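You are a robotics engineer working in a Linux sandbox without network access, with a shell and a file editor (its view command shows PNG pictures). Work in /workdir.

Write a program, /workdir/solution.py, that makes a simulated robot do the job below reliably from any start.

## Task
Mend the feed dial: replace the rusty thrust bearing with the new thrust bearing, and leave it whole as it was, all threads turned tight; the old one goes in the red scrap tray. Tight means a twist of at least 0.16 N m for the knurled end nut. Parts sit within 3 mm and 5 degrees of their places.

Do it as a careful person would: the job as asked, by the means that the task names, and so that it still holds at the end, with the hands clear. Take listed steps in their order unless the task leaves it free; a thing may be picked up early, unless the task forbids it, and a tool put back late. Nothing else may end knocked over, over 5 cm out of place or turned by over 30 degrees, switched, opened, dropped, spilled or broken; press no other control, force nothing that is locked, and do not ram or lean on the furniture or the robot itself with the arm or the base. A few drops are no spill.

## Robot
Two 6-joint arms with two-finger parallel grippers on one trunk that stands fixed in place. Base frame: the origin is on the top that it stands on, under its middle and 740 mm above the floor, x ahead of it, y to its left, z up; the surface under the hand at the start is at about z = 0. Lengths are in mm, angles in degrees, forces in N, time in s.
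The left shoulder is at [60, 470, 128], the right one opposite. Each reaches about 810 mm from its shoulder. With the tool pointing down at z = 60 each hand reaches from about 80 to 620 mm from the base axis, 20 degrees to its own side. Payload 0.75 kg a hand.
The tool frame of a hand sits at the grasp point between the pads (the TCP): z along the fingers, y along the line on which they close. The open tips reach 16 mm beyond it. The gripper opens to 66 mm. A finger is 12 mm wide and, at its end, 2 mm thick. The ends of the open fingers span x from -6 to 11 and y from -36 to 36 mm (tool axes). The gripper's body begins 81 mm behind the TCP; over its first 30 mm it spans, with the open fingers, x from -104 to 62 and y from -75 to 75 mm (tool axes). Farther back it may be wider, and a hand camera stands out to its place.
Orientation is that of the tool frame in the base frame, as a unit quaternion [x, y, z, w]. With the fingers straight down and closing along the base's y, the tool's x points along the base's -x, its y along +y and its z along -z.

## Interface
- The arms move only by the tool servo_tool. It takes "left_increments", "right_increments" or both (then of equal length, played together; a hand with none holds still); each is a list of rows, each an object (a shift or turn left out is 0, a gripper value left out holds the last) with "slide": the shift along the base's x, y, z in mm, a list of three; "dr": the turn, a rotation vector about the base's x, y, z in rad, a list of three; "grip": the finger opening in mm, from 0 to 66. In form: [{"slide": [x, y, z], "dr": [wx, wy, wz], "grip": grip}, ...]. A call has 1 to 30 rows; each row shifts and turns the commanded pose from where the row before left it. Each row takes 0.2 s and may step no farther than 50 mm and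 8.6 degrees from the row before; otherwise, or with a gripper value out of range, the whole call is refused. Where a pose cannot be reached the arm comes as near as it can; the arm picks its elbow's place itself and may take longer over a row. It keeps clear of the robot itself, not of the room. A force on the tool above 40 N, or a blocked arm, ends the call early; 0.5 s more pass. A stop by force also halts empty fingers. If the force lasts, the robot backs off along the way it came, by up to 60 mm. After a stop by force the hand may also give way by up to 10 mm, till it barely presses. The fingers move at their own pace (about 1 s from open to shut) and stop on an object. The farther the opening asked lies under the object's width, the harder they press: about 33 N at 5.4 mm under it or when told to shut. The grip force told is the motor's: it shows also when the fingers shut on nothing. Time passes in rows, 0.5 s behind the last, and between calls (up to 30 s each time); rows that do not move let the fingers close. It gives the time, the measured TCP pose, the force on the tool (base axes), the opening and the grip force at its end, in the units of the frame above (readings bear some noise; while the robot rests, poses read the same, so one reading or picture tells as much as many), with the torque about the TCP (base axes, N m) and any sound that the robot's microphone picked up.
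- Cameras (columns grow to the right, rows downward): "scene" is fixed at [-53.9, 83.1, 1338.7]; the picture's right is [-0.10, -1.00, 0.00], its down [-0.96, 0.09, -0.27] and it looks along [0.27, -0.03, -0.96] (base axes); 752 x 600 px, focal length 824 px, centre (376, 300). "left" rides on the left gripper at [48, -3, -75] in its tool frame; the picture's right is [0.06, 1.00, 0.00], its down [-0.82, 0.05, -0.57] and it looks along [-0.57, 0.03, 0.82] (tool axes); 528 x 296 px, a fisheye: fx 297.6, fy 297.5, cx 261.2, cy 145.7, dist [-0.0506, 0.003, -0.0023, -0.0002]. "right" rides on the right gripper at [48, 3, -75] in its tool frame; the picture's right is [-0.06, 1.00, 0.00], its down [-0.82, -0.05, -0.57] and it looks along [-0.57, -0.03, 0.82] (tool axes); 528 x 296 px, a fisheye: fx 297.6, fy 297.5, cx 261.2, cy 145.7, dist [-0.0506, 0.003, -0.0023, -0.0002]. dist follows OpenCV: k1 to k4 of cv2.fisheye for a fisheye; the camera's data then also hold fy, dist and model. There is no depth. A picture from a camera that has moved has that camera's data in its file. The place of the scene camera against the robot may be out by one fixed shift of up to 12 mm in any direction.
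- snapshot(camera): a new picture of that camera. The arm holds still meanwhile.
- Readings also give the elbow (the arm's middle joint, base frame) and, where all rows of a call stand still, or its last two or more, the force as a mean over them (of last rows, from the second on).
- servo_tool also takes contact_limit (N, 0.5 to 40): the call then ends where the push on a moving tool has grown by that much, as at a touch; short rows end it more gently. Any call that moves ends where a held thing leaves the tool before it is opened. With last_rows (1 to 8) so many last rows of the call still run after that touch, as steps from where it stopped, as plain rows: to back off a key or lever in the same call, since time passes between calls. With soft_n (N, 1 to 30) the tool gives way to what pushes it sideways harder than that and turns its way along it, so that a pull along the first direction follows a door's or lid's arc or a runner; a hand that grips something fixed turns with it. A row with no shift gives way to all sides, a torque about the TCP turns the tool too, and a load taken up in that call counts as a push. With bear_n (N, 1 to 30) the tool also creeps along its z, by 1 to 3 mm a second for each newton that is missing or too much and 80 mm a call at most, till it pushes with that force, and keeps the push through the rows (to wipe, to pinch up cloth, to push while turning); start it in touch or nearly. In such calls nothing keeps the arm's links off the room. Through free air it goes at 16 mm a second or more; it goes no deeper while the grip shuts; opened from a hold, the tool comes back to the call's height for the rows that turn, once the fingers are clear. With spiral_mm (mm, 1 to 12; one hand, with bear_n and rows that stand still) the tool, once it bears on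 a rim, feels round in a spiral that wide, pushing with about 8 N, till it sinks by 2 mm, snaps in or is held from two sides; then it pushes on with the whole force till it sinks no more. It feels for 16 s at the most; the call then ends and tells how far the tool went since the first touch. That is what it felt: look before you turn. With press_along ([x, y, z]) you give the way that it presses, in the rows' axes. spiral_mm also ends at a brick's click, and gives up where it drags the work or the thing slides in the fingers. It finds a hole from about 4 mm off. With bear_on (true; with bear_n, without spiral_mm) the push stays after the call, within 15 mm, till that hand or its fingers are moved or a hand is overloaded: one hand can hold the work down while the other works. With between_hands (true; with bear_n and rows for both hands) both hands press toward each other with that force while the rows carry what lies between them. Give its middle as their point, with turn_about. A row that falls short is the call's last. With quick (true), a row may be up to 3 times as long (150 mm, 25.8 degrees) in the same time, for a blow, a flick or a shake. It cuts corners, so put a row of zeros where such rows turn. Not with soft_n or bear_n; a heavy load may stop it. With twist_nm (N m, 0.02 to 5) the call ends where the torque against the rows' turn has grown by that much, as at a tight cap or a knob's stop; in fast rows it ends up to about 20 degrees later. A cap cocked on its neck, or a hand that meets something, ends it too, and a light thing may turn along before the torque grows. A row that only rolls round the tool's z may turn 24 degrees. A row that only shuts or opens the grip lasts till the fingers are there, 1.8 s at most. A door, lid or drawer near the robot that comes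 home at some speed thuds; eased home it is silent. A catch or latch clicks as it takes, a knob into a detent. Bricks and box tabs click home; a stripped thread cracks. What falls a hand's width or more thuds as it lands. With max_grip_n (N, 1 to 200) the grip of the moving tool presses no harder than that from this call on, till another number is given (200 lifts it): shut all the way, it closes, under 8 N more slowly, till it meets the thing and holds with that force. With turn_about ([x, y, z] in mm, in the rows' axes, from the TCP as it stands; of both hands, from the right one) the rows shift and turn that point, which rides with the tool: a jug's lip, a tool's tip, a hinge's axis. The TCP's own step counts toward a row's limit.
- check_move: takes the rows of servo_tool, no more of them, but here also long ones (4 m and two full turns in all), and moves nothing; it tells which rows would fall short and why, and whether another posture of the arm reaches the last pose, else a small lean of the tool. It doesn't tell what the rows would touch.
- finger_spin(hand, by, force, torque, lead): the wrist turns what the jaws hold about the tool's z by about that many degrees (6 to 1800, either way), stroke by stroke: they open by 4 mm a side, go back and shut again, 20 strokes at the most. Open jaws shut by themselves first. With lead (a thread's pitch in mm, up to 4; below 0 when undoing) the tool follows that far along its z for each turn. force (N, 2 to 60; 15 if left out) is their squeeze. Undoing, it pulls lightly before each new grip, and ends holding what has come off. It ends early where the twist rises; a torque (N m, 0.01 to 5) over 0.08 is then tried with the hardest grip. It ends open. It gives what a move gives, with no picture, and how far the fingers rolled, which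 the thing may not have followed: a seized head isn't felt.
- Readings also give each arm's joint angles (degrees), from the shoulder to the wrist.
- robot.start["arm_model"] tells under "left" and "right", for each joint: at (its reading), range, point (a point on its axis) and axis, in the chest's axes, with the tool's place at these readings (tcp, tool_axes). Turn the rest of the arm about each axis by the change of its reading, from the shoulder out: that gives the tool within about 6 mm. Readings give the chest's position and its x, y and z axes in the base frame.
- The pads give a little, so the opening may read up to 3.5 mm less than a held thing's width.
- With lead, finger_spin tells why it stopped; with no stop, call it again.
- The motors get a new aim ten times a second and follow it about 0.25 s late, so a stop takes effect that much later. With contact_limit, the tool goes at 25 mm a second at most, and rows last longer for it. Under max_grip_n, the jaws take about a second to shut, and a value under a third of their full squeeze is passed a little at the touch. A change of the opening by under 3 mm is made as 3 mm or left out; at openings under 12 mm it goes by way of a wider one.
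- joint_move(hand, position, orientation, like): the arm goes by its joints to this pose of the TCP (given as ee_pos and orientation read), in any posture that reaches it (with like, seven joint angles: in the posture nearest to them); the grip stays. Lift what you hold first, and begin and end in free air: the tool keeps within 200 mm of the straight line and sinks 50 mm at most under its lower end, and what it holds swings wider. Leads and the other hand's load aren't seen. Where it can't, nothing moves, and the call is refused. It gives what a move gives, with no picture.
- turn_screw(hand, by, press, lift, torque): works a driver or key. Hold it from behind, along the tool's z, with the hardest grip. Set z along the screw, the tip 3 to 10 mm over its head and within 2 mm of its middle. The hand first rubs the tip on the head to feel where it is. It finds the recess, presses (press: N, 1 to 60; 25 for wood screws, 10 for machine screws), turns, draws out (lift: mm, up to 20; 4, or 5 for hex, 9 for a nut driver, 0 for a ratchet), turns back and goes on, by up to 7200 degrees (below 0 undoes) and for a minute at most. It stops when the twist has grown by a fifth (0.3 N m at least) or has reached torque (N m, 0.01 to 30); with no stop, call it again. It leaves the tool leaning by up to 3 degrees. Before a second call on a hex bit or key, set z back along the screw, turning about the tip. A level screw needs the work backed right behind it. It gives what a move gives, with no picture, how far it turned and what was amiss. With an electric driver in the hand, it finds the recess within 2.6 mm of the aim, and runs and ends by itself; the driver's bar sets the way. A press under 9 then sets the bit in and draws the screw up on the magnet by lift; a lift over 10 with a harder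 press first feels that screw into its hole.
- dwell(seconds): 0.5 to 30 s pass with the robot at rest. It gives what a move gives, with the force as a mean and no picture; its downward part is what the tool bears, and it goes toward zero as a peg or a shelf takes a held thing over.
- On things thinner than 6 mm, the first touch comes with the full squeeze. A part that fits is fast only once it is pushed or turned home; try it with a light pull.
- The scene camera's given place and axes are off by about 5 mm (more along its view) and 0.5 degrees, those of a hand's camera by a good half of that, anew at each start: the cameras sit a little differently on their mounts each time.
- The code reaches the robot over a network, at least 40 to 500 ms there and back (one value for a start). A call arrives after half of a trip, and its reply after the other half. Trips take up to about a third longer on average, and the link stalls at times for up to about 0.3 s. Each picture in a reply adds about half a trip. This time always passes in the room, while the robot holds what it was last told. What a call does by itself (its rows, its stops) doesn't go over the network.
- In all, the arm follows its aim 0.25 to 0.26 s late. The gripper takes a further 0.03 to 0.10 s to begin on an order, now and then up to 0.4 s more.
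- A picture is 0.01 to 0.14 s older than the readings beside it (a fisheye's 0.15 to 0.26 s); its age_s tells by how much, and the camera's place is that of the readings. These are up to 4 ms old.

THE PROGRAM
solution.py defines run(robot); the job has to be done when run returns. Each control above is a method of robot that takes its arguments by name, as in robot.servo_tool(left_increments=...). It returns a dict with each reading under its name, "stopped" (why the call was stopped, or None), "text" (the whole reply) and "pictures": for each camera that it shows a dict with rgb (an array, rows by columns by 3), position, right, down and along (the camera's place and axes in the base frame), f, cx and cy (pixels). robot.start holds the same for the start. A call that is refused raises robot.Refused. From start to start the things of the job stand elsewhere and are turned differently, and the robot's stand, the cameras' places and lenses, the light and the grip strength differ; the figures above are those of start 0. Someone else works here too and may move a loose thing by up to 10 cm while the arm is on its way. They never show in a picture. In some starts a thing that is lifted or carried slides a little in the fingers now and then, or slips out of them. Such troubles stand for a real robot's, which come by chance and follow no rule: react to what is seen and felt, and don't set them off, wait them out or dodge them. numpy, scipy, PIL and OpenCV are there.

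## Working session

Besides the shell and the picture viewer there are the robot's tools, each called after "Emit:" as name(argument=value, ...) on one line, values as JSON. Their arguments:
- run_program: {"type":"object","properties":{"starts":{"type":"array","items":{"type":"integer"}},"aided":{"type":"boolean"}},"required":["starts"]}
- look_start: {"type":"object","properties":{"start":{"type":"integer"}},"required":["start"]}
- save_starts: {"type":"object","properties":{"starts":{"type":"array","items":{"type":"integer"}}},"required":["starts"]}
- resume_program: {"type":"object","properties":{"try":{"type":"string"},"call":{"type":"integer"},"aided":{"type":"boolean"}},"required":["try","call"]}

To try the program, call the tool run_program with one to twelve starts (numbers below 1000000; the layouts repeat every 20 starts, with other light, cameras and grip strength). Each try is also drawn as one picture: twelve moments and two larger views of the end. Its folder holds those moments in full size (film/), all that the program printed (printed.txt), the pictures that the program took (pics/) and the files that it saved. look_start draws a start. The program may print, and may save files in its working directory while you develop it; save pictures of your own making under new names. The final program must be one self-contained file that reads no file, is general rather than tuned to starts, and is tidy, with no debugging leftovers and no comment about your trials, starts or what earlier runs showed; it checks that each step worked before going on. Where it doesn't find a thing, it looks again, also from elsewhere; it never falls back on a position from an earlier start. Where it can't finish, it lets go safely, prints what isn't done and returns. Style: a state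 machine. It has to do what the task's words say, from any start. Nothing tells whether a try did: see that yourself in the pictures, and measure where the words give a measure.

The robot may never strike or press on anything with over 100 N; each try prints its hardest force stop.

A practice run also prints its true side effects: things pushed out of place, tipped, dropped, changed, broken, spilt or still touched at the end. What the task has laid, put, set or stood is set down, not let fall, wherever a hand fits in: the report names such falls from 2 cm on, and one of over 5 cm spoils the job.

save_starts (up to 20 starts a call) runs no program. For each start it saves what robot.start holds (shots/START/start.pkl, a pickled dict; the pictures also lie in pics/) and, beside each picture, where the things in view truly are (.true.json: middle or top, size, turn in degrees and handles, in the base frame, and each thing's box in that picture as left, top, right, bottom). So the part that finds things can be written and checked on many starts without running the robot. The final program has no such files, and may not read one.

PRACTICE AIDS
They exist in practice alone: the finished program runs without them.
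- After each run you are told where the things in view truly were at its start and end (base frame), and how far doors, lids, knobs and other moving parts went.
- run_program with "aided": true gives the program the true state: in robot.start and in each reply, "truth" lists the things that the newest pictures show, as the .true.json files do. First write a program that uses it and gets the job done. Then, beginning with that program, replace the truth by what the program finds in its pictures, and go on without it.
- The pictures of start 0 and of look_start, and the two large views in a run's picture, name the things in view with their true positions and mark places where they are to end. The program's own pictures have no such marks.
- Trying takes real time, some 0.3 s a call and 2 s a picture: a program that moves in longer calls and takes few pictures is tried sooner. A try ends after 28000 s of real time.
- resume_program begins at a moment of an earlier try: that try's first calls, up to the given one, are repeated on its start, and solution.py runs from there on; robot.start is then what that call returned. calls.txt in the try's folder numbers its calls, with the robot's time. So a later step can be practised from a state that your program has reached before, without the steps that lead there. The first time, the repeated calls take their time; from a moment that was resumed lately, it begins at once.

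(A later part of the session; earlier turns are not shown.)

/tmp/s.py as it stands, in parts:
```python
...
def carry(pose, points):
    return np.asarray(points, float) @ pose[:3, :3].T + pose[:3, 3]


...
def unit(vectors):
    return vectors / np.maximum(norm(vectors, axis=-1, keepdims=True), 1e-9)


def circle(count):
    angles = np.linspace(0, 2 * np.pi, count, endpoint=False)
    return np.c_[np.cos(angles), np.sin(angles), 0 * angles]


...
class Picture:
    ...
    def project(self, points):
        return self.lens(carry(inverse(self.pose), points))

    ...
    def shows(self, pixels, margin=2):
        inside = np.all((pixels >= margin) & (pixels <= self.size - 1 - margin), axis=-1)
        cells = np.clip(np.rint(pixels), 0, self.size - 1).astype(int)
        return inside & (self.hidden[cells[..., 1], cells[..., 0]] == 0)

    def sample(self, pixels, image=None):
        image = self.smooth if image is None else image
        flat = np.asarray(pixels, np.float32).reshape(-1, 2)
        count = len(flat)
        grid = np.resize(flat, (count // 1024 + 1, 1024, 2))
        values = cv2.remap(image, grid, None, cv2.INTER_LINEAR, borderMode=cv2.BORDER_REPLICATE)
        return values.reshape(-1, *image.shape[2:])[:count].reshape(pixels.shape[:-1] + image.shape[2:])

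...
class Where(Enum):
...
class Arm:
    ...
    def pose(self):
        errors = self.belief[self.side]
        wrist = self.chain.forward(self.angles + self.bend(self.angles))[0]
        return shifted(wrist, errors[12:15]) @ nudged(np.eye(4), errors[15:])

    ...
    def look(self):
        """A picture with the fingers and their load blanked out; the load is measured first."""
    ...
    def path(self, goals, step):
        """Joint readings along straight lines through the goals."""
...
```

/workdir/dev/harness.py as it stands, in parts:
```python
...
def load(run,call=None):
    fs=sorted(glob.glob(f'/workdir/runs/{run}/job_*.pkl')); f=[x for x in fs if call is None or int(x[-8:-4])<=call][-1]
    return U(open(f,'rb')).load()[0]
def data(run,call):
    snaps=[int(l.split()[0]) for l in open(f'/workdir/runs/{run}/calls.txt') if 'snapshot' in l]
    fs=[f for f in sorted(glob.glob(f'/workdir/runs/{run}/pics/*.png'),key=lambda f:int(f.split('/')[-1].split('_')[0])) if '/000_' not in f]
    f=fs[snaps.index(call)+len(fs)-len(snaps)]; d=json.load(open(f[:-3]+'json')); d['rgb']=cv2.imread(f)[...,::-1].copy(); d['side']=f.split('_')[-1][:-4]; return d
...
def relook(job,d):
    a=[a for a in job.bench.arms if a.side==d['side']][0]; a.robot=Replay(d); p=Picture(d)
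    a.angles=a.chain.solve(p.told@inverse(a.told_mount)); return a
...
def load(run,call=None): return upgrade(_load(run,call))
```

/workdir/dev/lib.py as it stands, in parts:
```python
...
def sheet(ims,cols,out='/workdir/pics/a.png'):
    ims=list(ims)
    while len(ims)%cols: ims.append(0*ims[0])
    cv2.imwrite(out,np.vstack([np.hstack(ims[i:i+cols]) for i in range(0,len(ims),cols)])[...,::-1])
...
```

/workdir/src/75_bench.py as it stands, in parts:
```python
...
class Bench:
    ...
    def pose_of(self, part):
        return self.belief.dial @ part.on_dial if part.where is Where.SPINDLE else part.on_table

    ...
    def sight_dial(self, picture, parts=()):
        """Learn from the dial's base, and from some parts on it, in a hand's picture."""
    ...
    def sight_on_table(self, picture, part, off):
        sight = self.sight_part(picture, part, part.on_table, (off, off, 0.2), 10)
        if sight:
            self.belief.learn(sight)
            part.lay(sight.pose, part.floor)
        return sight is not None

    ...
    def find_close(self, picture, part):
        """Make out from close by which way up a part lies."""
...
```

```bash
cd /workdir && cat src/50_chain.py src/55_belief.py src/60_arm.py; cat dev/harness.py
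```

```text
# ---------------------------------------------------------------------------
# The arms: kinematics, and where a hand truly is
# ---------------------------------------------------------------------------
DOWN = np.diag([-1.0, 1.0, -1.0])
JOINTS = [0, 1, 3, 4, 5, 6]


def hand_pose(place, yaw, lean=(0, 0, 0)):
    """Fingers down, the camera looking toward `yaw`, then leant by a rotation vector."""
    return frame(place, rotation(lean) @ rotation(EZ * np.radians(yaw)) @ DOWN)


def yaw_and_lean(pose):
    axis = np.cross(-EZ, pose[:3, 2])
    lean = unit(axis) * np.arctan2(norm(axis), -pose[2, 2])
    return yaw_of(rotation(-lean) @ pose[:3, :3] @ DOWN), lean


class Chain:
    """The six joints of one arm."""

    def __init__(self, model, chest):
        self.rest = np.radians(model["at"])[JOINTS]
        self.limits = np.radians(model["range"])[JOINTS]
        self.points = carry(chest, model["point"])[JOINTS]
        self.axes = unit(np.array(model["axis"])[JOINTS] @ chest[:3, :3].T)
        self.tool = chest @ frame(model["tcp"], Rotation.from_matrix(np.transpose(model["tool_axes"])).as_matrix())
        self.shoulder = self.points[1]
        self.length = norm(self.points[2] - self.points[1]) + norm(self.points[4] - self.points[2])
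        self.hand_length = norm(self.tool[:3, 3] - self.points[4])

    def forward(self, angles):
        """The tool's pose, and each joint's point and axis."""
        link, points, axes = np.eye(4), [], []
        for point, axis, turn in zip(self.points, self.axes, angles - self.rest):
            points.append(carry(link, point))
            axes.append(link[:3, :3] @ axis)
            link = link @ frame(point, rotation(axis * turn)) @ frame(-point)
        return link @ self.tool, np.array(points), np.array(axes)

    def jacobian(self, angles):
        tool, points, axes = self.forward(angles)
        return np.vstack([np.cross(axes, tool[:3, 3] - points).T, axes.T])

    def weight_torques(self, angles):
        """The torque (N m) that the arm's own weight puts on each joint, roughly."""
        tool, points, axes = self.forward(angles)
        masses = [(1, (points[1] + points[2]) / 2), (2, (points[2] + points[4]) / 2),
                  (5, points[4] + 60 * tool[:3, 2] - 15 * tool[:3, 0])]
        return 0.01 * sum((np.cross(axes, place - points) @ -EZ) * (np.arange(6) <= last) for last, place in masses)

    def heading(self, place):
        return np.degrees(np.arctan2(place[1] - self.shoulder[1], place[0] - self.shoulder[0]))

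    def unwound(self, yaw, place):
        """The same yaw as the wrist meets it, within half a turn of the arm's heading."""
        return self.heading(place) + wrap(yaw - self.heading(place))

    def slack(self, pose):
        """How many mm the arm is short of being stretched."""
        return self.length - norm(pose[:3, 3] - self.hand_length * pose[:3, 2] - self.shoulder)

    def solve(self, pose, angles=None):
        """Joint angles for a pose, elbow up; as near as possible where it is out of reach."""
        if angles is None:
            heading = np.radians(self.heading(pose[:3, 3]))
            roll = np.radians(wrap(yaw_and_lean(pose)[0] - np.degrees(heading)))
            sense = np.sign(self.axes[0, 2])
            angles = np.array([sense * heading, 0.4, 1.2, 0.0, 1.6, -sense * roll])
        scale = np.array([1, 1, 1, 300, 300, 300])
        for _ in range(25):
            miss = scale * gap(pose, self.forward(angles)[0])
            if norm(miss) < 0.01:
                break
            slopes = scale[:, None] * self.jacobian(angles)
            step = np.linalg.solve(slopes.T @ slopes + 30 * np.eye(6), slopes.T @ miss)
            angles = angles + step / max(1.0, 2.5 * abs(step).max())
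            angles[2] = max(angles[2], 0.03)
        return angles

    def reaches(self, pose, spare=8.0):
        if self.slack(pose) < spare:
            return False
        angles = self.solve(pose)
        margins = np.minimum(angles - self.limits[:, 0], self.limits[:, 1] - angles)
        return bool(np.all(margins > np.radians([5, 0.25 * spare, 0, 5, 0.25 * spare, 8])))




Sight = namedtuple("Sight", "pose share count picture slopes doubt weight information")


def merit(sight, chance=0.3):
    """How many edge points agree with the picture, beyond the share that may do so by chance."""
    return (sight.share - chance) * sight.count


def surprise(sight):
    """The squared number of deviations by which the thing is seen off the guess."""
    return sight.weight @ sight.doubt @ sight.weight


def convincing(sight):
    """Whether enough of the outline is seen; the longer it is, the less of it agrees by chance."""
    return sight.count > 20 and sight.share > min(0.5, 0.28 + 1.7 / np.sqrt(sight.count))


class Belief:
    """One Kalman filter for where the hands, the scene camera and the dial truly are.

    An arm's state: six joint offsets, the give of each joint under weight, a shift of
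    its foot, and a small twist of the fingers against the wrist.
    """

    SPANS = {"left": slice(0, 21), "right": slice(21, 42), "scene": slice(42, 48), "dial": slice(48, 51)}

    def __init__(self):
        arm = np.r_[np.radians([1, 1.2, 1.5, 3, 3, 3, 0, 0.15, 0.2, 0.5, 0.5, 0]), 5, 5, 4,
                    0.5, 0.4, 0.5, np.radians([0.25, 0.25, 0.25])]
        drift = np.r_[np.radians([0.02, 0.02, 0.02, 0.05, 0.05, 0.05]), np.zeros(6), 0.2, 0.2, 0.2, np.zeros(6)]
        self.state = np.zeros(51)
        self.doubt = np.diag(np.r_[arm, arm, 8, 8, 10, np.radians([0.5, 0.5, 0.5]), 20, 20, np.radians(10)] ** 2)
        self.first_doubt = self.doubt.copy()
        self.drift = np.diag(np.r_[drift, drift, np.zeros(9)] ** 2)

    def __getitem__(self, name):
        return self.state[self.SPANS[name]]

    def placed(self, name, slopes):
        """Slopes against one span of the state, as slopes against all of it."""
        full = np.zeros((6, len(self.state)))
        full[:, self.SPANS[name]] = slopes
        return full

    @property
    def dial(self):
        x, y, yaw = self["dial"]
        return upright((x, y, 0), np.degrees(yaw))

    def sight(self, picture, shape, guess, own, screens=(), on_dial=False):
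        """Fit a shape near a guess; `own` is the doubt of the thing's pose itself."""
        carried = lever(guess[:3, 3] - picture.pose[:3, 3])
        slopes = -carried @ picture.slopes + on_dial * self.placed("dial", np.eye(6)[:, [0, 1, 5]])
        depth = np.r_[guess[:3, 3] - picture.pose[:3, 3], 0, 0, 0] * 0.3 / shape.extent  # from blurred edges
        noise = carried @ spread(0.3, 0.12) @ carried.T + np.outer(depth, depth)
        doubt = slopes @ self.doubt @ slopes.T + own + noise
        fit = seek_shape(picture, shape, guess, doubt, screens)
        weight = np.linalg.solve(doubt, gap(fit.pose, guess))
        return Sight(nudged(guess, own @ weight), fit.share, fit.count, picture, slopes, doubt, weight, fit.information)

    def learn(self, sight):
        """Take in what a sight tells, and correct its picture's pose."""
        cross = self.doubt @ sight.slopes.T
        change = cross @ sight.weight
        noise = np.linalg.inv(0.5 * sight.information + 1e-6 * np.eye(6))
        self.state = self.state + change
        self.doubt = self.doubt - cross @ np.linalg.solve(sight.doubt + noise, cross.T) + self.drift
        sight.picture.pose = nudged(sight.picture.pose, sight.picture.slopes @ change)

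    def loosen(self, side):
        """Be less sure of an arm."""
        span = self.SPANS[side]
        self.doubt = self.doubt.copy()
        self.doubt[span, span] += 0.08 * self.first_doubt[span, span]

    def scene_picture(self, data):
        picture = Picture(data)
        picture.pose, picture.slopes = nudged(picture.told, self["scene"]), self.placed("scene", np.eye(6))
        return picture


class Setback(Exception):
    """A step has not worked; the job goes on from what is known of the parts."""


class Arm:
    """One arm with its hand and camera. All poses given to it and by it are true poses."""

    CRUISE = 205.0
    PRELOAD = 8.0  # about the strain that bearing down leaves
    FRICTION = np.radians([0.06, 0.65, 0.25, 0.1, 0.15, 0.08])

    def __init__(self, robot, side, belief):
        self.robot, self.side, self.belief = robot, side, belief
        start = robot.start
        chest = frame(start["chest position"], Rotation.from_matrix(np.transpose(start["chest axes"])).as_matrix())
        self.chain = Chain(start["arm_model"][side], chest)
        self.sense = np.zeros(6)  # which way each joint has last turned
        self.strain = np.zeros(3)  # how far the command has gone beyond a hand that is held back
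        self.aim = None  # the z axis of the commanded pose, while it is known
        self.load = None
        self.mishaps = 0  # setbacks since the load was gripped
        self.calibrated = False
        self.outward = np.sign(self.chain.shoulder[1])
        self.take(start)
        picture = Picture(start["pictures"][side])
        self.told_mount = self.mount = inverse(self.read) @ picture.told
        self.mount_share = 0.0
        self.find_mount(picture)

    # -- where the hand is --------------------------------------------------
    def take(self, reply):
        side = self.side
        self.read = frame(reply[f"{side}_ee_pos"], Rotation.from_quat(reply[f"{side}_orientation"]).as_matrix())
        self.angles = self.chain.solve(self.read, np.radians(reply[f"{side}_joint angles"])[JOINTS])
        self.width = reply[f"{side}_width"]
        self.push = reply[f"{side}_force"][2]
        self.stop = reply.get("stopped") or ""

    def bend(self, angles):
        errors = self.belief[self.side]
        return errors[:6] + errors[6:12] * self.chain.weight_torques(angles)

    @property
    def pose(self):
        errors = self.belief[self.side]
        wrist = self.chain.forward(self.angles + self.bend(self.angles))[0]
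        return shifted(wrist, errors[12:15]) @ nudged(np.eye(4), errors[15:])

    @property
    def yaw(self):
        return yaw_and_lean(self.pose)[0]

    def winding(self, pose):
        """How far the wrist is rolled from its middle at a pose, anticlockwise from above."""
        return wrap(yaw_and_lean(pose)[0] - self.chain.heading(pose[:3, 3]))

    def wrist_for(self, pose):
        errors = self.belief[self.side]
        return shifted(pose @ inverse(nudged(np.eye(4), errors[15:])), -errors[12:15])

    def reaches(self, pose, spare=6.0):
        return self.chain.reaches(self.wrist_for(pose), spare)

    def underside(self, pose, width):
        """Points under the hand and the forearm at a pose."""
        joints = self.chain.forward(self.chain.solve(self.wrist_for(pose)))[1]
        return np.vstack([carry(pose, hand_underside(width)), np.linspace(joints[2], joints[4], 40) - 40 * EZ])

    def drawn_in(self, pose, spare=18):
        """The pose, drawn toward the shoulder as far as it takes to reach it."""
        inward = unit((self.chain.shoulder - pose[:3, 3]) * (1, 1, 0))
        for _ in range(200):
            if self.chain.slack(self.wrist_for(pose)) >= spare:
                break
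            pose = shifted(pose, 2 * inward)
        return pose

    # -- the camera ---------------------------------------------------------
    def find_mount(self, picture):
        """Find how the camera sits on the hand from where it sees the open fingers."""
        picture.pose = self.told_mount
        fingers, guess = finger_edges(self.width), frame((1.5, 0, 0))
        rough = max((seek_shape(picture, fingers, shifted(guess, depth * self.told_mount[:3, 2]), spread(3.2, 0.25))
                     for depth in range(-12, 13, 3)), key=lambda fit: fit.share)
        fit = fit_shape(picture, fingers, guess, spread(2.5, 0.25), reaches=(2, 1.5, 1.5), start=rough.pose)
        if fit.share > self.mount_share:
            self.mount, self.mount_share = inverse(fit.pose) @ self.told_mount, fit.share

    def look(self):
        """A picture with the fingers and their load blanked out; the load is measured first."""
        picture = Picture(self.robot.snapshot(camera=self.side)["pictures"][self.side])
        if self.mount_share < 0.85 and self.width > 60 and not self.load:
            self.find_mount(picture)
        self.angles = self.chain.solve(picture.told @ inverse(self.told_mount), self.angles)
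        tool, jacobian = self.pose, self.chain.jacobian(self.angles + self.bend(self.angles))
        picture.side, picture.pose, picture.slopes = self.side, tool @ self.mount, self.belief.placed(self.side, 0)
        for hull in finger_hulls(self.width):
            picture.hide(carry(tool, hull))
        if self.load:
            self.measure_load(picture)
        slopes = np.hstack([jacobian, jacobian * self.chain.weight_torques(self.angles),
                            np.eye(6)[:, :3], np.kron(np.eye(2), tool[:3, :3])])
        picture.slopes = self.belief.placed(self.side, lever(picture.pose[:3, 3] - tool[:3, 3]) @ slopes)
        return picture

    def look_from(self, pose):
        """Go to a pose and look, with empty fingers open wide."""
        self.travel(pose)
        if not self.load and self.width < 60:
            self.grip(66)
        return self.look()

    def measure_load(self, picture):
        """The load is taken to sit much as it was gripped, unless it has clearly slid."""
        part, tool = self.load, self.pose
        axes = np.kron(np.eye(2), tool[:3, :3])
        firm, slid = (self.belief.sight(picture, part.shape, tool @ part.gripped, axes @ doubt @ axes.T)
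                      for doubt in (spread((1.2, 0.7, 0.6), (0.2, 0.25, 2)), spread((4, 0.7, 4), (1, 7, 3))))
        if slid.share > max(firm.share + 0.14, 0.4):
            part.in_hand = part.gripped = inverse(tool) @ slid.pose
        elif firm.share > 0.4:
            part.in_hand = inverse(tool) @ firm.pose
        for x, y, radius, foot, top in part.shape.solids:
            rim = (x, y, 0) + (radius + 1) * circle(10)
            picture.hide(carry(tool @ part.in_hand, np.vstack([rim + foot * EZ, rim + top * EZ])))

    # -- moving -------------------------------------------------------------
    def play(self, rows, **settings):
        """Run rows; False if the robot ended them early."""
        self.strain = np.zeros(3)
        for first in range(0, len(rows), 30):
            batch = rows[first:first + 30]
            reply = self.robot.servo_tool(**{f"{self.side}_increments": batch}, **settings)
            self.take(reply)
            if self.stop:
                self.sense, self.aim = np.zeros(6), self.read[:3, 2]
            elif "out of reach" in reply["text"]:
                self.aim = None
            elif self.aim is not None:
                for row in batch:
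                    self.aim = rotation(row.get("dr", np.zeros(3))) @ self.aim
            if self.load and not self.load.fills(self.width):
                raise Setback(f"the {self.unload(Where.LOST).name} has slipped out of the fingers")
            if self.stop:
                return False
        return True

    def path(self, goals, step):
        """Joint readings along straight lines through the goals."""
        path, pose = [self.angles], self.pose
        for goal in goals:
            ends = []
            for end in (pose, goal):
                yaw, lean = yaw_and_lean(end)
                ends.append(np.r_[end[:3, 3], self.chain.unwound(yaw, end[:3, 3]), lean])
            way = ends[1] - ends[0]
            count = int(np.ceil(max(1, norm(way[:3]) / step, (abs(way[3]) + np.degrees(norm(way[4:]))) / 7.5)))
            for at in np.linspace(*ends, count + 1)[1:]:
                angles = self.chain.solve(self.wrist_for(hand_pose(at[:3], at[3], at[4:])), path[-1])
                path.append(angles - self.bend(angles - self.bend(angles)))
            pose = goal

    def rows(self, path):
        """Rows along a path; where a joint turns back, they first take up its friction."""
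        rows, lead, pose = [], np.zeros(6), self.chain.forward(path[0])[0]
        for before, after in zip(path, path[1:]):
            sense = np.where(abs(after - before) > np.radians(0.06), np.sign(after - before), self.sense)
            lead, self.sense = lead + (sense - self.sense) * self.FRICTION, sense
            twist = gap(self.chain.forward(after + lead)[0], pose)
            count = int(np.ceil(max(1, norm(twist[:3]) / 48, np.degrees(norm(twist[3:])) / 8.4)))
            rows += [{"slide": (twist[:3] / count).tolist(), "dr": (twist[3:] / count).tolist()}] * count
            pose = nudged(pose, twist)
        return rows

    def move(self, *goals, step=30, **settings):
        return self.play(self.rows(self.path(goals, step)), **settings)

    def over(self, pose, height=CRUISE):
        return self.drawn_in(shifted(pose, EZ * max(0, height - pose[2, 3])))

    def travel(self, goal):
        """Go to a pose by way of a height that clears the dial."""
        if not (self.move(self.over(self.pose), self.over(goal)) and self.move(self.drawn_in(goal, 8), step=20)):
            raise Setback(f"the {self.side} arm was stopped on its way")

    def rest(self):
        place = np.array([230, 430 * self.outward, 320])
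        if norm(self.pose[:3, 3] - place) > 50:
            self.travel(hand_pose(place, -40 * self.outward))

    def settle(self, goal, within=0.6, tries=6):
        """Correct what the soft joints fall short by."""
        for _ in range(tries):
            miss = gap(goal, self.pose)
            if max(norm(miss[:2]), abs(miss[2]) / 2, 0.7 * np.degrees(norm(miss[3:]))) < within:
                return True
            if not self.move(nudged(self.pose, 0.4 * miss), nudged(self.pose, 0.8 * miss)) or abs(self.push) > 20:
                break
        return False

    def creep(self, goal, stride, play=0.0):
        """Go straight up or down in short calls; False where something bars the way.

        Sideways errors are left alone within `play` and while the hand stalls, so as not to fight a guide.
        """
        way, strain, stalled = np.sign(goal[2, 3] - self.pose[2, 3]), np.zeros(3), False
        for _ in range(40):
            before, step = self.pose, gap(goal, self.pose)
            if way * step[2] < 1.0:
                return True
            step[:2] *= max(0.0, 1 - play / max(norm(step[:2]), 1e-6))
            step[2] = np.clip(step[2], -stride, stride)
            step[3:] *= 0.5
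            if stalled:
                step = np.r_[3 * way * EZ, 0, 0, 0]
            if not self.move(nudged(before, step), step=4):
                break
            short = gap(nudged(before, step), self.pose)[:3]
            stalled = short[2] / step[2] > 0.75
            self.strain = strain = (strain + short) * (short[2] / step[2] > 0.25)
            if way * strain[2] > (12 if way < 0 else 20) or not -19 < self.push < 13:
                break
        return False

    def rise(self, height, stride=20):
        """Go straight up to a height; False where the hand is held back."""
        way = height - self.pose[2, 3]
        return way < 0 or self.creep(self.drawn_in(shifted(self.pose, way * EZ), 8), stride, play=0.5)

    def feel_for_hole(self):
        """Circle on a rim till the load drops over it; False if it does not."""
        height = self.pose[2, 3]
        self.play([{"slide": (-self.strain).tolist()}])
        self.play([{}] * 3, bear_n=5, spiral_mm=3)
        self.sense, self.strain = np.zeros(6), -self.PRELOAD * EZ
        return self.pose[2, 3] < height - 1.5

    def grip(self, width):
        """Set the fingers, with the strain taken back first so that the hand stays where it is."""
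        ease = [{"slide": (-self.strain).tolist()}] * bool(norm(self.strain) > 1)
        self.play(ease + [{"grip": float(np.clip(width, 0, 66))}])

    def seize(self, part, pose):
        """Shut the fingers on a part that stands at a pose."""
        self.grip(0)
        if not part.fills(self.width):
            self.grip(part.opening)
            raise Setback(f"the fingers did not close on the {part.name}")
        part.in_hand = part.gripped = inverse(self.pose) @ pose
        part.in_hand[1, 3] = 0
        self.load, self.mishaps, part.where = part, 0, Where.HAND

    @property
    def foot(self):
        """The height of the load's underside."""
        return (self.pose @ self.load.in_hand)[2, 3]

    def unload(self, where):
        part, self.load = self.load, None
        part.where, part.on_table = where, self.pose @ part.in_hand
        part.left_at = part.on_table
        return part

    def release(self, where):
        """Let the load go where it is, and tell its pose."""
        part = self.unload(where)
        self.grip(min(part.opening, self.width + 11))
        return part.left_at

    def fix_aim(self):
        """Set the command to the reading, so that its z axis is known. The hand sags by it."""
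        if self.aim is None:
            self.take(self.robot.joint_move(hand=self.side, position=self.read[:3, 3].tolist(),
                                            orientation=Rotation.from_matrix(self.read[:3, :3]).as_quat().tolist()))
            self.sense, self.aim = np.zeros(6), self.read[:3, 2]

    def roll(self, degrees, step, **settings):
        """Turn the last joint alone, clockwise as seen from above."""
        axis = self.read[:3, 2] if self.aim is None else self.aim
        count = max(1, int(np.ceil(abs(degrees) / step)))
        self.sense = np.zeros(6)
        return self.play([{"dr": (axis * np.radians(degrees / count)).tolist()}] * count, **settings)
"""dev only: tracing, pickling for resume"""
import sys,time; sys.path.insert(0,'/workdir/dev')
import lib
from lib import *
D=lambda g:np.r_[g[:3],np.degrees(g[3:])]
def notes(r): return [t for t in r['text'].split('\n') if t.strip() and not t.startswith(('left_','right_','chest','clock')) and 'allow a turn' not in t and 'stops so far' not in t]
class Rec:
    def __init__(s,robot,n=0): s.r=robot; s.start=robot.start; s.Refused=robot.Refused; s.n=n; s.last=robot.start; s.truth=robot.start.get('truth',[]); s.out=open('trace.txt','w')
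    def __getattr__(s,n):
        f=getattr(s.r,n)
        def g(**k):
            r=f(**k); s.n+=1; s.last={**s.last,**r}
            if n=='snapshot': s.truth=r.get('truth',[])
            elif notes(r) or r['stopped']: T('   note',r['stopped'],[x[:160] for x in notes(r)])
            return r
        return g
R=None
def T(*a): print(f'#{R.n}',*a,file=R.out,flush=True)
class P(pickle.Pickler):
    def persistent_id(s,o): return 'robot' if isinstance(o,Rec) else None
class U(pickle.Unpickler):
    def persistent_load(s,p): return R
def near(a):
    L=R.last; return ''
def tr(name):
    key={'rusty bearing':'rusty','new bearing':'new thr','drum':'drum','lock ring':'lock ring','crank':'crank','end nut':'end nut'}[name]
    for t in R.truth:
        if key in t['name'] and 'centre' in t: return (t['centre'],t['yaw'],t['tilt'])
def wrapm(cls,name,after):
    f=getattr(cls,name)
    def g(self,*a,**k):
        r=f(self,*a,**k); after(self,r,*a,**k); return r
    setattr(cls,name,g)
def hook():
    SH={id(v):k for k,v in vars(lib).items() if isinstance(v,Shape)}
    def learn(b,r,s): T('   learn share %.2f n %d'%(s.share,s.count),'innov',D(s.doubt@s.weight))
    wrapm(Belief,'learn',learn)
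    wrapm(Belief,'loosen',lambda b,r,side:T('   loosen',side,sys._getframe(2).f_code.co_name))
    def sight(b,s,pic,shape,guess,*a,**k):
        if s.share<.55 and sys._getframe(2).f_code.co_name!='<genexpr>' and pic.dist is not None and 'find_' not in sys._getframe(2).f_code.co_qualname+sys._getframe(3).f_code.co_qualname and 'sight_part' not in sys._getframe(2).f_code.co_qualname: T('   POOR',SH.get(id(shape),'whole'),'%.2f n %d'%(s.share,s.count),D(s.doubt@s.weight))
    wrapm(Belief,'sight',sight)
    def ml(a,r,p):
        q=a.pose@a.load.in_hand; T('   load',a.load.name,'in hand',a.load.in_hand[:3,3],'tilt',np.degrees(a.load.in_hand[:2,2]),'at',q[:3,3],'yaw %.1f'%yaw_of(q),'true',tr(a.load.name))
    wrapm(Arm,'measure_load',ml)
    def play(a,r,rows,**k):
        s=np.sum([x.get('slide',[0,0,0]) for x in rows],0); d=np.degrees(np.sum([x.get('dr',[0,0,0]) for x in rows],0)); L=R.last
        T(' ',a.side[0],sys._getframe(2).f_code.co_name,sys._getframe(3).f_code.co_name,len(rows),s.round(1),'rz %.0f'%d[2],'->',a.pose[:3,3].round(1),'yaw %.0f lean %.1f'%(a.yaw,lean_of(a.pose)),'F',L[a.side+'_force'],'tw %.2f w %.1f'%(-L[a.side+'_wrist_torque'][2],a.width),k or '')
    wrapm(Arm,'play',play)
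    wrapm(Bench,'sight_on_dial',lambda b,r,p,part,*a,**k:T('   on dial',part.name,r,'z %.1f yaw %.1f'%(part.on_dial[2,3],yaw_of(part.on_dial)),tr(part.name)))
    wrapm(Bench,'sight_on_table',lambda b,r,p,part,*a:T('   on table',part.name,r,'pitch',part.pitch,part.on_table[:3,3],'%.1f'%yaw_of(part.on_table),tr(part.name)))
    wrapm(Bench,'leads',lambda b,r,p,part:T('   leads',part.name,sorted((round(l.doubt),l.pose[:2,3].round().tolist()) for l in r)[:3],tr(part.name)))
    wrapm(Bench,'find_close',lambda b,r,p,part:T('   close',part.name,r,part.where.name,'pitch',part.pitch,part.on_table[:3,3],'%.0f'%yaw_of(part.on_table),tr(part.name)))
    wrapm(Bench,'sight_tray',lambda b,r,p:T('   tray',r,b.tray[:2,3] if r else '',[t.get('top') for t in R.truth if 'tray' in t['name']]))
    wrapm(Bench,'sight_part',lambda b,r,p,part,*a,**k:r is None and 'find_' not in sys._getframe(2).f_code.co_name and 'at_rest' not in sys._getframe(2).f_code.co_name and T('   POOR',part.name))
    wrapm(Bench,'calibrate',lambda b,r,a:T('   calibrated',a.side,'dial',b.belief['dial'],tr('end nut')))
    enter=Job.enter
    def e(job,state):
        if state is not State.CHOOSE:
            T('====',state.name,job.part and job.part.name,'t',R.last['clock'])
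            with open(f'job_{R.n:04d}.pkl','wb') as f: P(f).dump((job,state))
            if job.stop and job.stop(job,state): return State.DONE
        try: return enter(job,state)
        except Exception as x: T('!!!!',repr(x)); raise
    Job.enter=e; Job.stop=None
for c in list(vars(lib).values()):
    if isinstance(c,type) and c.__module__=='builtins' and c.__name__ in vars(lib): c.__module__='lib'
def go(robot,run=None,call=0,stop=None,first=None):
    global R
    R=Rec(robot,call); hook(); Job.stop=staticmethod(stop) if stop else None
    if run is None: job,state=Job(R),State.SURVEY
    else:
        job,state=U(open(f'/workdir/runs/{run}/job_{call:04d}.pkl','rb')).load(); upgrade(job)
    if first: state=first(job) or State.CHOOSE
    t=time.process_time(); job.run(state); print('calls',R.n,'clock',R.last['clock'],'cpu %.0f'%(time.process_time()-t))
    return job
def load(run,call=None):
    fs=sorted(glob.glob(f'/workdir/runs/{run}/job_*.pkl')); f=[x for x in fs if call is None or int(x[-8:-4])<=call][-1]
    return U(open(f,'rb')).load()[0]
def data(run,call):
    snaps=[int(l.split()[0]) for l in open(f'/workdir/runs/{run}/calls.txt') if 'snapshot' in l]
    fs=[f for f in sorted(glob.glob(f'/workdir/runs/{run}/pics/*.png'),key=lambda f:int(f.split('/')[-1].split('_')[0])) if '/000_' not in f]
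    f=fs[snaps.index(call)+len(fs)-len(snaps)]; d=json.load(open(f[:-3]+'json')); d['rgb']=cv2.imread(f)[...,::-1].copy(); d['side']=f.split('_')[-1][:-4]; return d
class Replay:
    def __init__(s,d): s.d=d
    def snapshot(s,camera): return {'pictures':{camera:s.d}}
def relook(job,d):
    a=[a for a in job.bench.arms if a.side==d['side']][0]; a.robot=Replay(d); p=Picture(d)
    a.angles=a.chain.solve(p.told@inverse(a.told_mount)); return a
def calls(run,pat): return [int(l.split()[0][1:]) for l in open(f'/workdir/runs/{run}/trace.txt') if pat in l]
def upgrade(job):
    """old pickles -> present classes"""
    b=job.bench; r=R
    class Fake: pass
    import lib
    A=lib.Arm; lib.Arm=lambda *a:None
    fresh=Bench(None); lib.Arm=A
    for p,q in zip(b.parts,fresh.parts):
        keep={k:v for k,v in vars(p).items() if k in ('seat','where','on_dial','on_table','in_hand','gripped','floor','pitch','identified','false_leads','left_at')}
        p.__dict__.clear(); p.__dict__.update(vars(q)); p.__dict__.update(keep)
        if 'left_at' not in keep and p.in_hand is not None: p.left_at=p.on_table
    for a in b.arms: a.__dict__.setdefault('mount_share',1.0); a.__dict__.setdefault('mishaps',0)
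    job.__dict__.setdefault('inspected',True)
    return job
_load=load
def load(run,call=None): return upgrade(_load(run,call))
```

```bash
cd /workdir && cat dev/lib.py dev/t30.py dev/stub.sh dev/tr.sh dev/sum.py; ls runs | tail -20; grep -n "====" runs/035_start309/trace.txt
```

```text
import glob,pickle,sys,os,json
for f in sorted(glob.glob('/workdir/src/*.py')): exec(compile(open(f).read(),f,'exec'))
np.set_printoptions(precision=2,suppress=True,linewidth=170)
def draw(pic,items,scale=2,crop=None,text=''):
    im=cv2.resize(np.clip(pic.rgb,0,255).astype(np.uint8),None,fx=scale,fy=scale,interpolation=cv2.INTER_CUBIC)
    for px,col in items:
        for u,v in px: cv2.circle(im,(int(((u+.5)*scale-.5)*16),int(((v+.5)*scale-.5)*16)),10,col,-1,cv2.LINE_AA,4)
    if crop is not None:
        im=cv2.getRectSubPix(im,(int(crop[2]*scale),int(crop[3]*scale)),(float(crop[0]*scale),float(crop[1]*scale)))
    cv2.putText(im,text,(3,12),0,.45,(255,255,0))
    return im
def sheet(ims,cols,out='/workdir/pics/a.png'):
    ims=list(ims)
    while len(ims)%cols: ims.append(0*ims[0])
    cv2.imwrite(out,np.vstack([np.hstack(ims[i:i+cols]) for i in range(0,len(ims),cols)])[...,::-1])
def readpose(r,h): return frame(r[h+'_ee_pos'],Rotation.from_quat(r[h+'_orientation']).as_matrix())
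import sys; sys.path.insert(0,'/workdir/dev')
from harness import *
run=sys.argv[1]
ims=[]
for c in map(int,sys.argv[2:]):
    d=data(run,c); im=np.ascontiguousarray(d['rgb']); cv2.putText(im,str(c),(3,14),0,.5,(255,255,0)); 
    if im.shape[0]!=296: im=cv2.resize(im,(528,296))
    ims.append(im)
sheet(ims,3)
#!/bin/bash
# stub.sh [RUN CALL]
cat > /workdir/solution.py <<E
import sys; sys.path.insert(0,'/workdir/dev')
import harness
def run(robot):
    harness.go(robot${1:+,'$1',$2}${3:+,$3})
E
#!/bin/bash
# tr.sh RUN from to [grep -v pattern]
awk -v a=$2 -v b=$3 '{n=substr($1,2)+0} n>=a&&n<=b' /workdir/runs/$1/trace.txt | grep -v "${4:-learn share}" | sed -e 's/  */ /g' -e 's/\[ /[/g' -e 's/ \]/]/g' -e 's/ rz -\?0 / /' -e 's/ move / /' | cut -c1-${W:-150}
import sys,glob,re
for f in sorted(glob.glob(f'/workdir/runs/{sys.argv[1]}_start*/trace.txt')):
    L=open(f).read().split('\n'); print('##',f.split('/')[-2],'poor',sum('POOR' in l for l in L), ' '.join(l.split()[0]+':'+l.split()[2][:4]+'.'+l.split()[3][:3] for l in L if '====' in l) if len(sys.argv)>2 else '')
    for i,l in enumerate(L):
        if '!!!!' in l or 'note' in l and 'torque grew' not in l: print('  ',l[:170])
    print('   tw',[re.search(r'tw (\S+)',L[i+1]).group(1) for i,l in enumerate(L) if 'torque grew' in l])
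033_start129
033_start130
033_start133
033_start135
033_start136
033_start137
033_start138
034_start300
034_start301
034_start302
034_start303
034_start304
034_start305
034_start306
034_start307
034_start308
034_start309
035_start306
035_start309
036_start306
1:#0 ==== SURVEY None t 0.0
31:#14 ==== SEARCH None t 35.3
35:#17 ==== IDENTIFY new bearing t 44.4
42:#23 ==== UNSCREW end nut t 54.0
161:#131 ==== PARK end nut t 202.5
173:#141 ==== PULL_OFF crank t 214.4
199:#164 ==== PARK crank t 240.7
211:#174 ==== PULL_OFF lock ring t 253.5
237:#196 ==== PARK lock ring t 280.5
250:#207 ==== PULL_OFF drum t 293.2
279:#232 ==== PARK drum t 322.3
292:#243 ==== PULL_OFF rusty bearing t 335.4
322:#269 ==== SCRAP rusty bearing t 367.2
336:#280 ==== PICK_UP new bearing t 381.3
356:#297 ==== PUT_ON new bearing t 406.4
403:#339 ==== PICK_UP drum t 450.4
422:#354 ==== PUT_ON drum t 471.6
462:#387 ==== PICK_UP lock ring t 508.1
481:#402 ==== PUT_ON lock ring t 526.2
521:#434 ==== PICK_UP crank t 558.9
540:#449 ==== PUT_ON crank t 577.8
577:#478 ==== PICK_UP end nut t 608.5
602:#499 ==== PUT_ON end nut t 632.3
637:#526 ==== TIGHTEN end nut t 659.5
761:#635 ==== INSPECT end nut t 825.4
787:#645 ==== FINISH end nut t 851.0
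```

```bash
cd /workdir && grep snapshot runs/035_start309/calls.txt | awk '{printf "%s ",$1}'; echo; python dev/t30.py 035_start309 8 11 14 210 380 387
```

```text
5 8 11 14 17 20 23 27 42 56 68 82 94 106 116 125 134 141 145 167 174 178 199 207 211 235 243 247 272 280 285 290 293 300 303 312 339 343 347 352 357 360 366 387 391 394 398 405 408 414 434 438 444 447 452 455 459 478 482 489 493 502 505 513 526 530 542 555 564 576 586 598 605 616 626 639 642 645 Traceback (most recent call last):
  File "/workdir/dev/t30.py", line 6, in <module>
    d=data(run,c); im=np.ascontiguousarray(d['rgb']); cv2.putText(im,str(c),(3,14),0,.5,(255,255,0));
  File "/workdir/dev/harness.py", line 82, in data
    f=fs[snaps.index(call)+len(fs)-len(snaps)]; d=json.load(open(f[:-3]+'json')); d['rgb']=cv2.imread(f)[...,::-1].copy(); d['side']=f.split('_')[-1][:-4]; return d
         ~~~~~~~~~~~^^^^^^
ValueError: 210 is not in list
```

```bash
cd /workdir && python dev/t30.py 035_start309 8 11 14 211 366 387 391 394 398
```

```text
(no output)
```

View /workdir/pics/a.png

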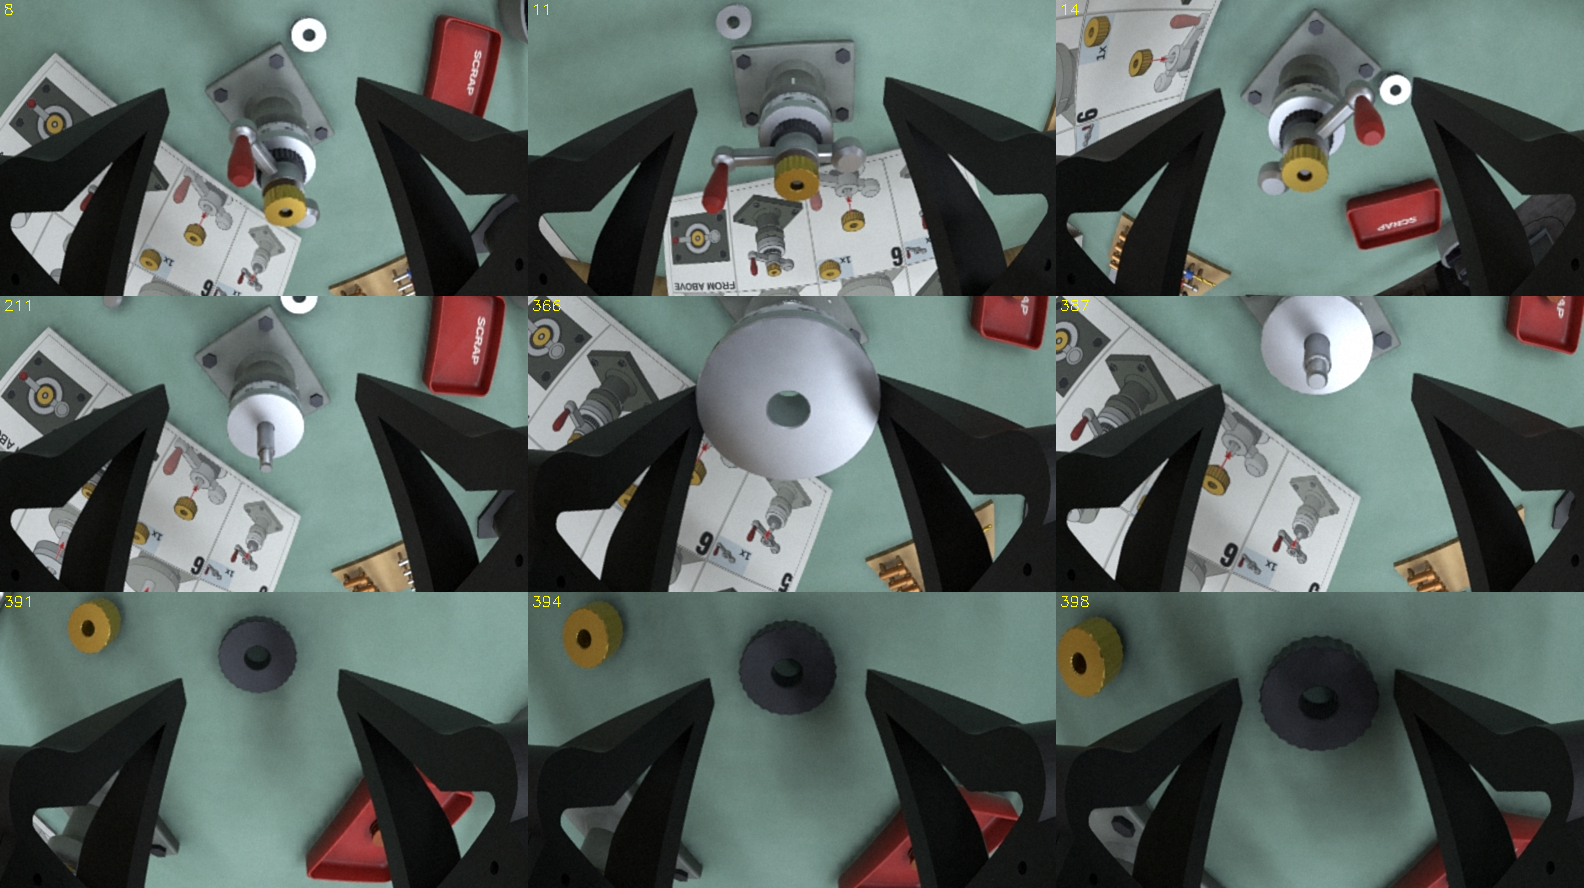

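```bash
cd /workdir && grep -l "IDENTIFY drum" runs/03*/trace.txt runs/02*/trace.txt | head; cat > dev/t60.py <<'E'
import sys; sys.path.insert(0,'/workdir/dev')
from harness import *
import harness
run=sys.argv[1]
def strip(pic,pose,n=720):
    out=circle(n); hs=np.arange(22,-0.1,-0.5)
    pts=carry(pose,27.85*out+hs[:,None,None]*EZ); px=pic.project(pts)
    facing=(unit(pic.pose[:3,3]-pts)*(out@pose[:3,:3].T)).sum(2)
    return pic.sample(px,pic.rgb)*((facing>0.03)&pic.shows(px))[...,None]
ims=[]
for c in map(int,sys.argv[2:]):
    job=load(run,c-1); b=job.bench; d=data(run,c); a=relook(job,d); a.width=66; a.load=None; pic=a.look()
    if b.drum.where is Where.SPINDLE:
        print(b.sight_dial(pic,[p for p in b.stack if p.round]))
    else: print(b.sight_on_table(pic,b.drum,2))
    s=strip(pic,b.pose_of(b.drum))
    ims.append(cv2.resize(s,None,fx=2,fy=2,interpolation=cv2.INTER_CUBIC).clip(0,255).astype(np.uint8))
sheet(ims,1)
E
python dev/t60.py 035_start309 8 11 14 211 343 347 352
```

```text
runs/031_start107/trace.txt
runs/032_start107/trace.txt
runs/033_start124/trace.txt
runs/033_start129/trace.txt
False
False
False
True
True
True
True
```

View /workdir/pics/a.png

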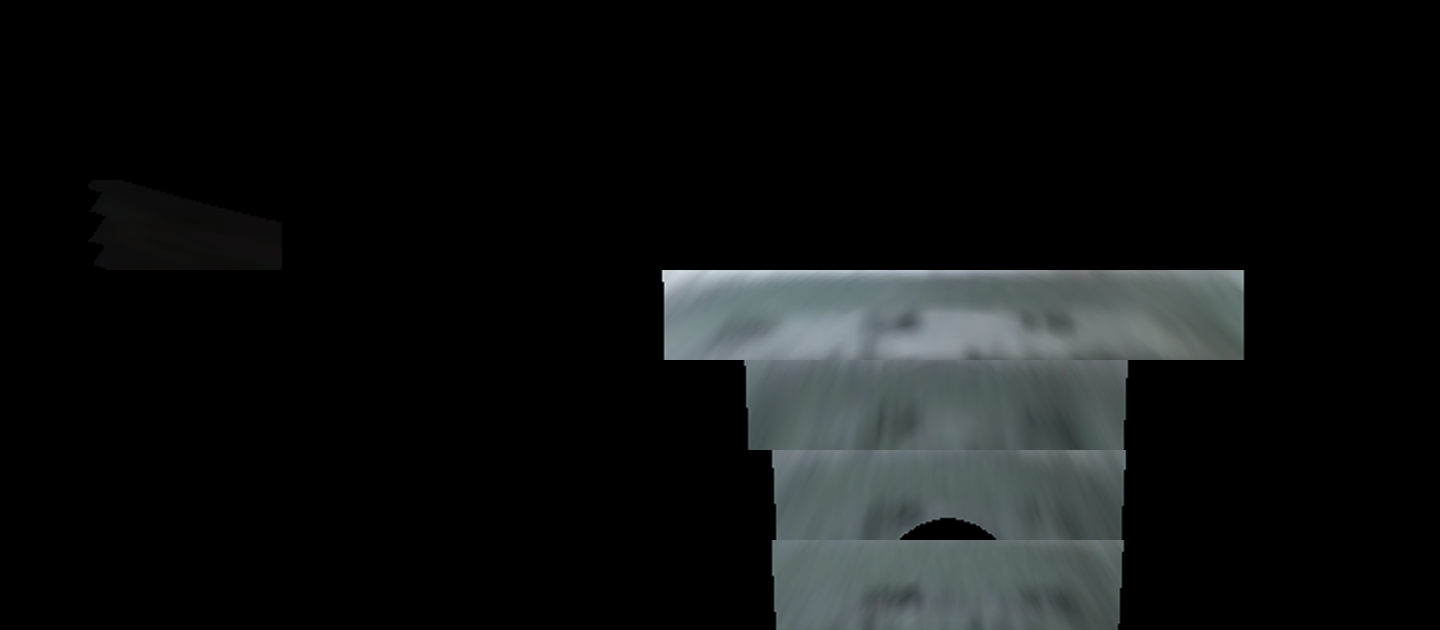

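```bash
cd /workdir && for r in 032_start107 033_start124 033_start129; do echo $r; grep -n "close drum" runs/$r/trace.txt | cut -c1-170; done
```

```text
032_start107
8:#243    close drum True TABLE pitch 180 [  80.58 -125.49   22.  ] -52 None
11:#246    close drum True TABLE pitch 180 [  81.17 -126.94   22.  ] -52 None
44:#273    close drum True TABLE pitch 90 [  93.63 -173.33   27.85] 61 ([94.0, -163.0, 28.0], -29.0, 90)
47:#276    close drum True TABLE pitch 90 [  94.62 -174.72   27.85] 61 ([94.0, -163.0, 28.0], -29.0, 90)
82:#305    close drum True TABLE pitch 0 [  92.8  -165.29    0.  ] 80 ([86.0, -165.0, 11.0], 36.0, 0)
85:#308    close drum True TABLE pitch 0 [  90.66 -167.11    0.  ] 80 ([86.0, -165.0, 11.0], 36.0, 0)
033_start124
457:#383    close drum True TABLE pitch 0 [ 320.57 -184.76    0.  ] 20 ([331.0, -189.0, 11.0], -70.0, 0)
460:#386    close drum True TABLE pitch 0 [ 320.38 -184.3     0.  ] 20 ([331.0, -189.0, 11.0], -70.0, 0)
033_start129
426:#348    close drum True TABLE pitch 0 [ 207.35 -187.26    0.  ] -20 ([221.0, -181.0, 11.0], -111.0, 0)
429:#351    close drum True TABLE pitch 0 [ 205.08 -184.24    0.  ] -20 ([221.0, -181.0, 11.0], -111.0, 0)
466:#379    close drum True TABLE pitch 0 [ 199.99 -178.81    0.  ] -20 ([214.0, -177.0, 11.0], -131.0, 0)
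469:#382    close drum True TABLE pitch 0 [ 199.97 -183.54    0.  ] -20 ([214.0, -177.0, 11.0], -131.0, 0)
```

```bash
cd /workdir && cat > dev/t61.py <<'E'
import sys; sys.path.insert(0,'/workdir/dev')
from harness import *
def strip(pic,pose,n=720):
    out=circle(n); hs=np.arange(22,-0.1,-0.5)
    pts=carry(pose,27.85*out+hs[:,None,None]*EZ); px=pic.project(pts)
    facing=(unit(pic.pose[:3,3]-pts)*(out@pose[:3,:3].T)).sum(2)
    return pic.sample(px,pic.rgb)*((facing>0.03)&pic.shows(px))[...,None]
ims=[];raw=[]
for run,c in (('033_start124',383),('033_start124',386),('033_start129',348),('033_start129',351),('033_start129',379),('033_start129',382)):
    job=load(run,c-1); b=job.bench; d=data(run,c); a=relook(job,d); a.width=66; a.load=None; pic=a.look()
    print(b.find_close(pic,b.drum), b.sight_on_table(pic,b.drum,1))
    s=strip(pic,b.pose_of(b.drum)); raw.append(cv2.resize(d['rgb'],(480,269)))
    ims.append(cv2.resize(s,None,fx=2,fy=2,interpolation=cv2.INTER_CUBIC).clip(0,255).astype(np.uint8))
sheet(ims+[np.hstack(raw[:3]),np.hstack(raw[3:])],1)
E
python dev/t61.py
```

```text
True True
True True
True True
True True
True True
True True
```

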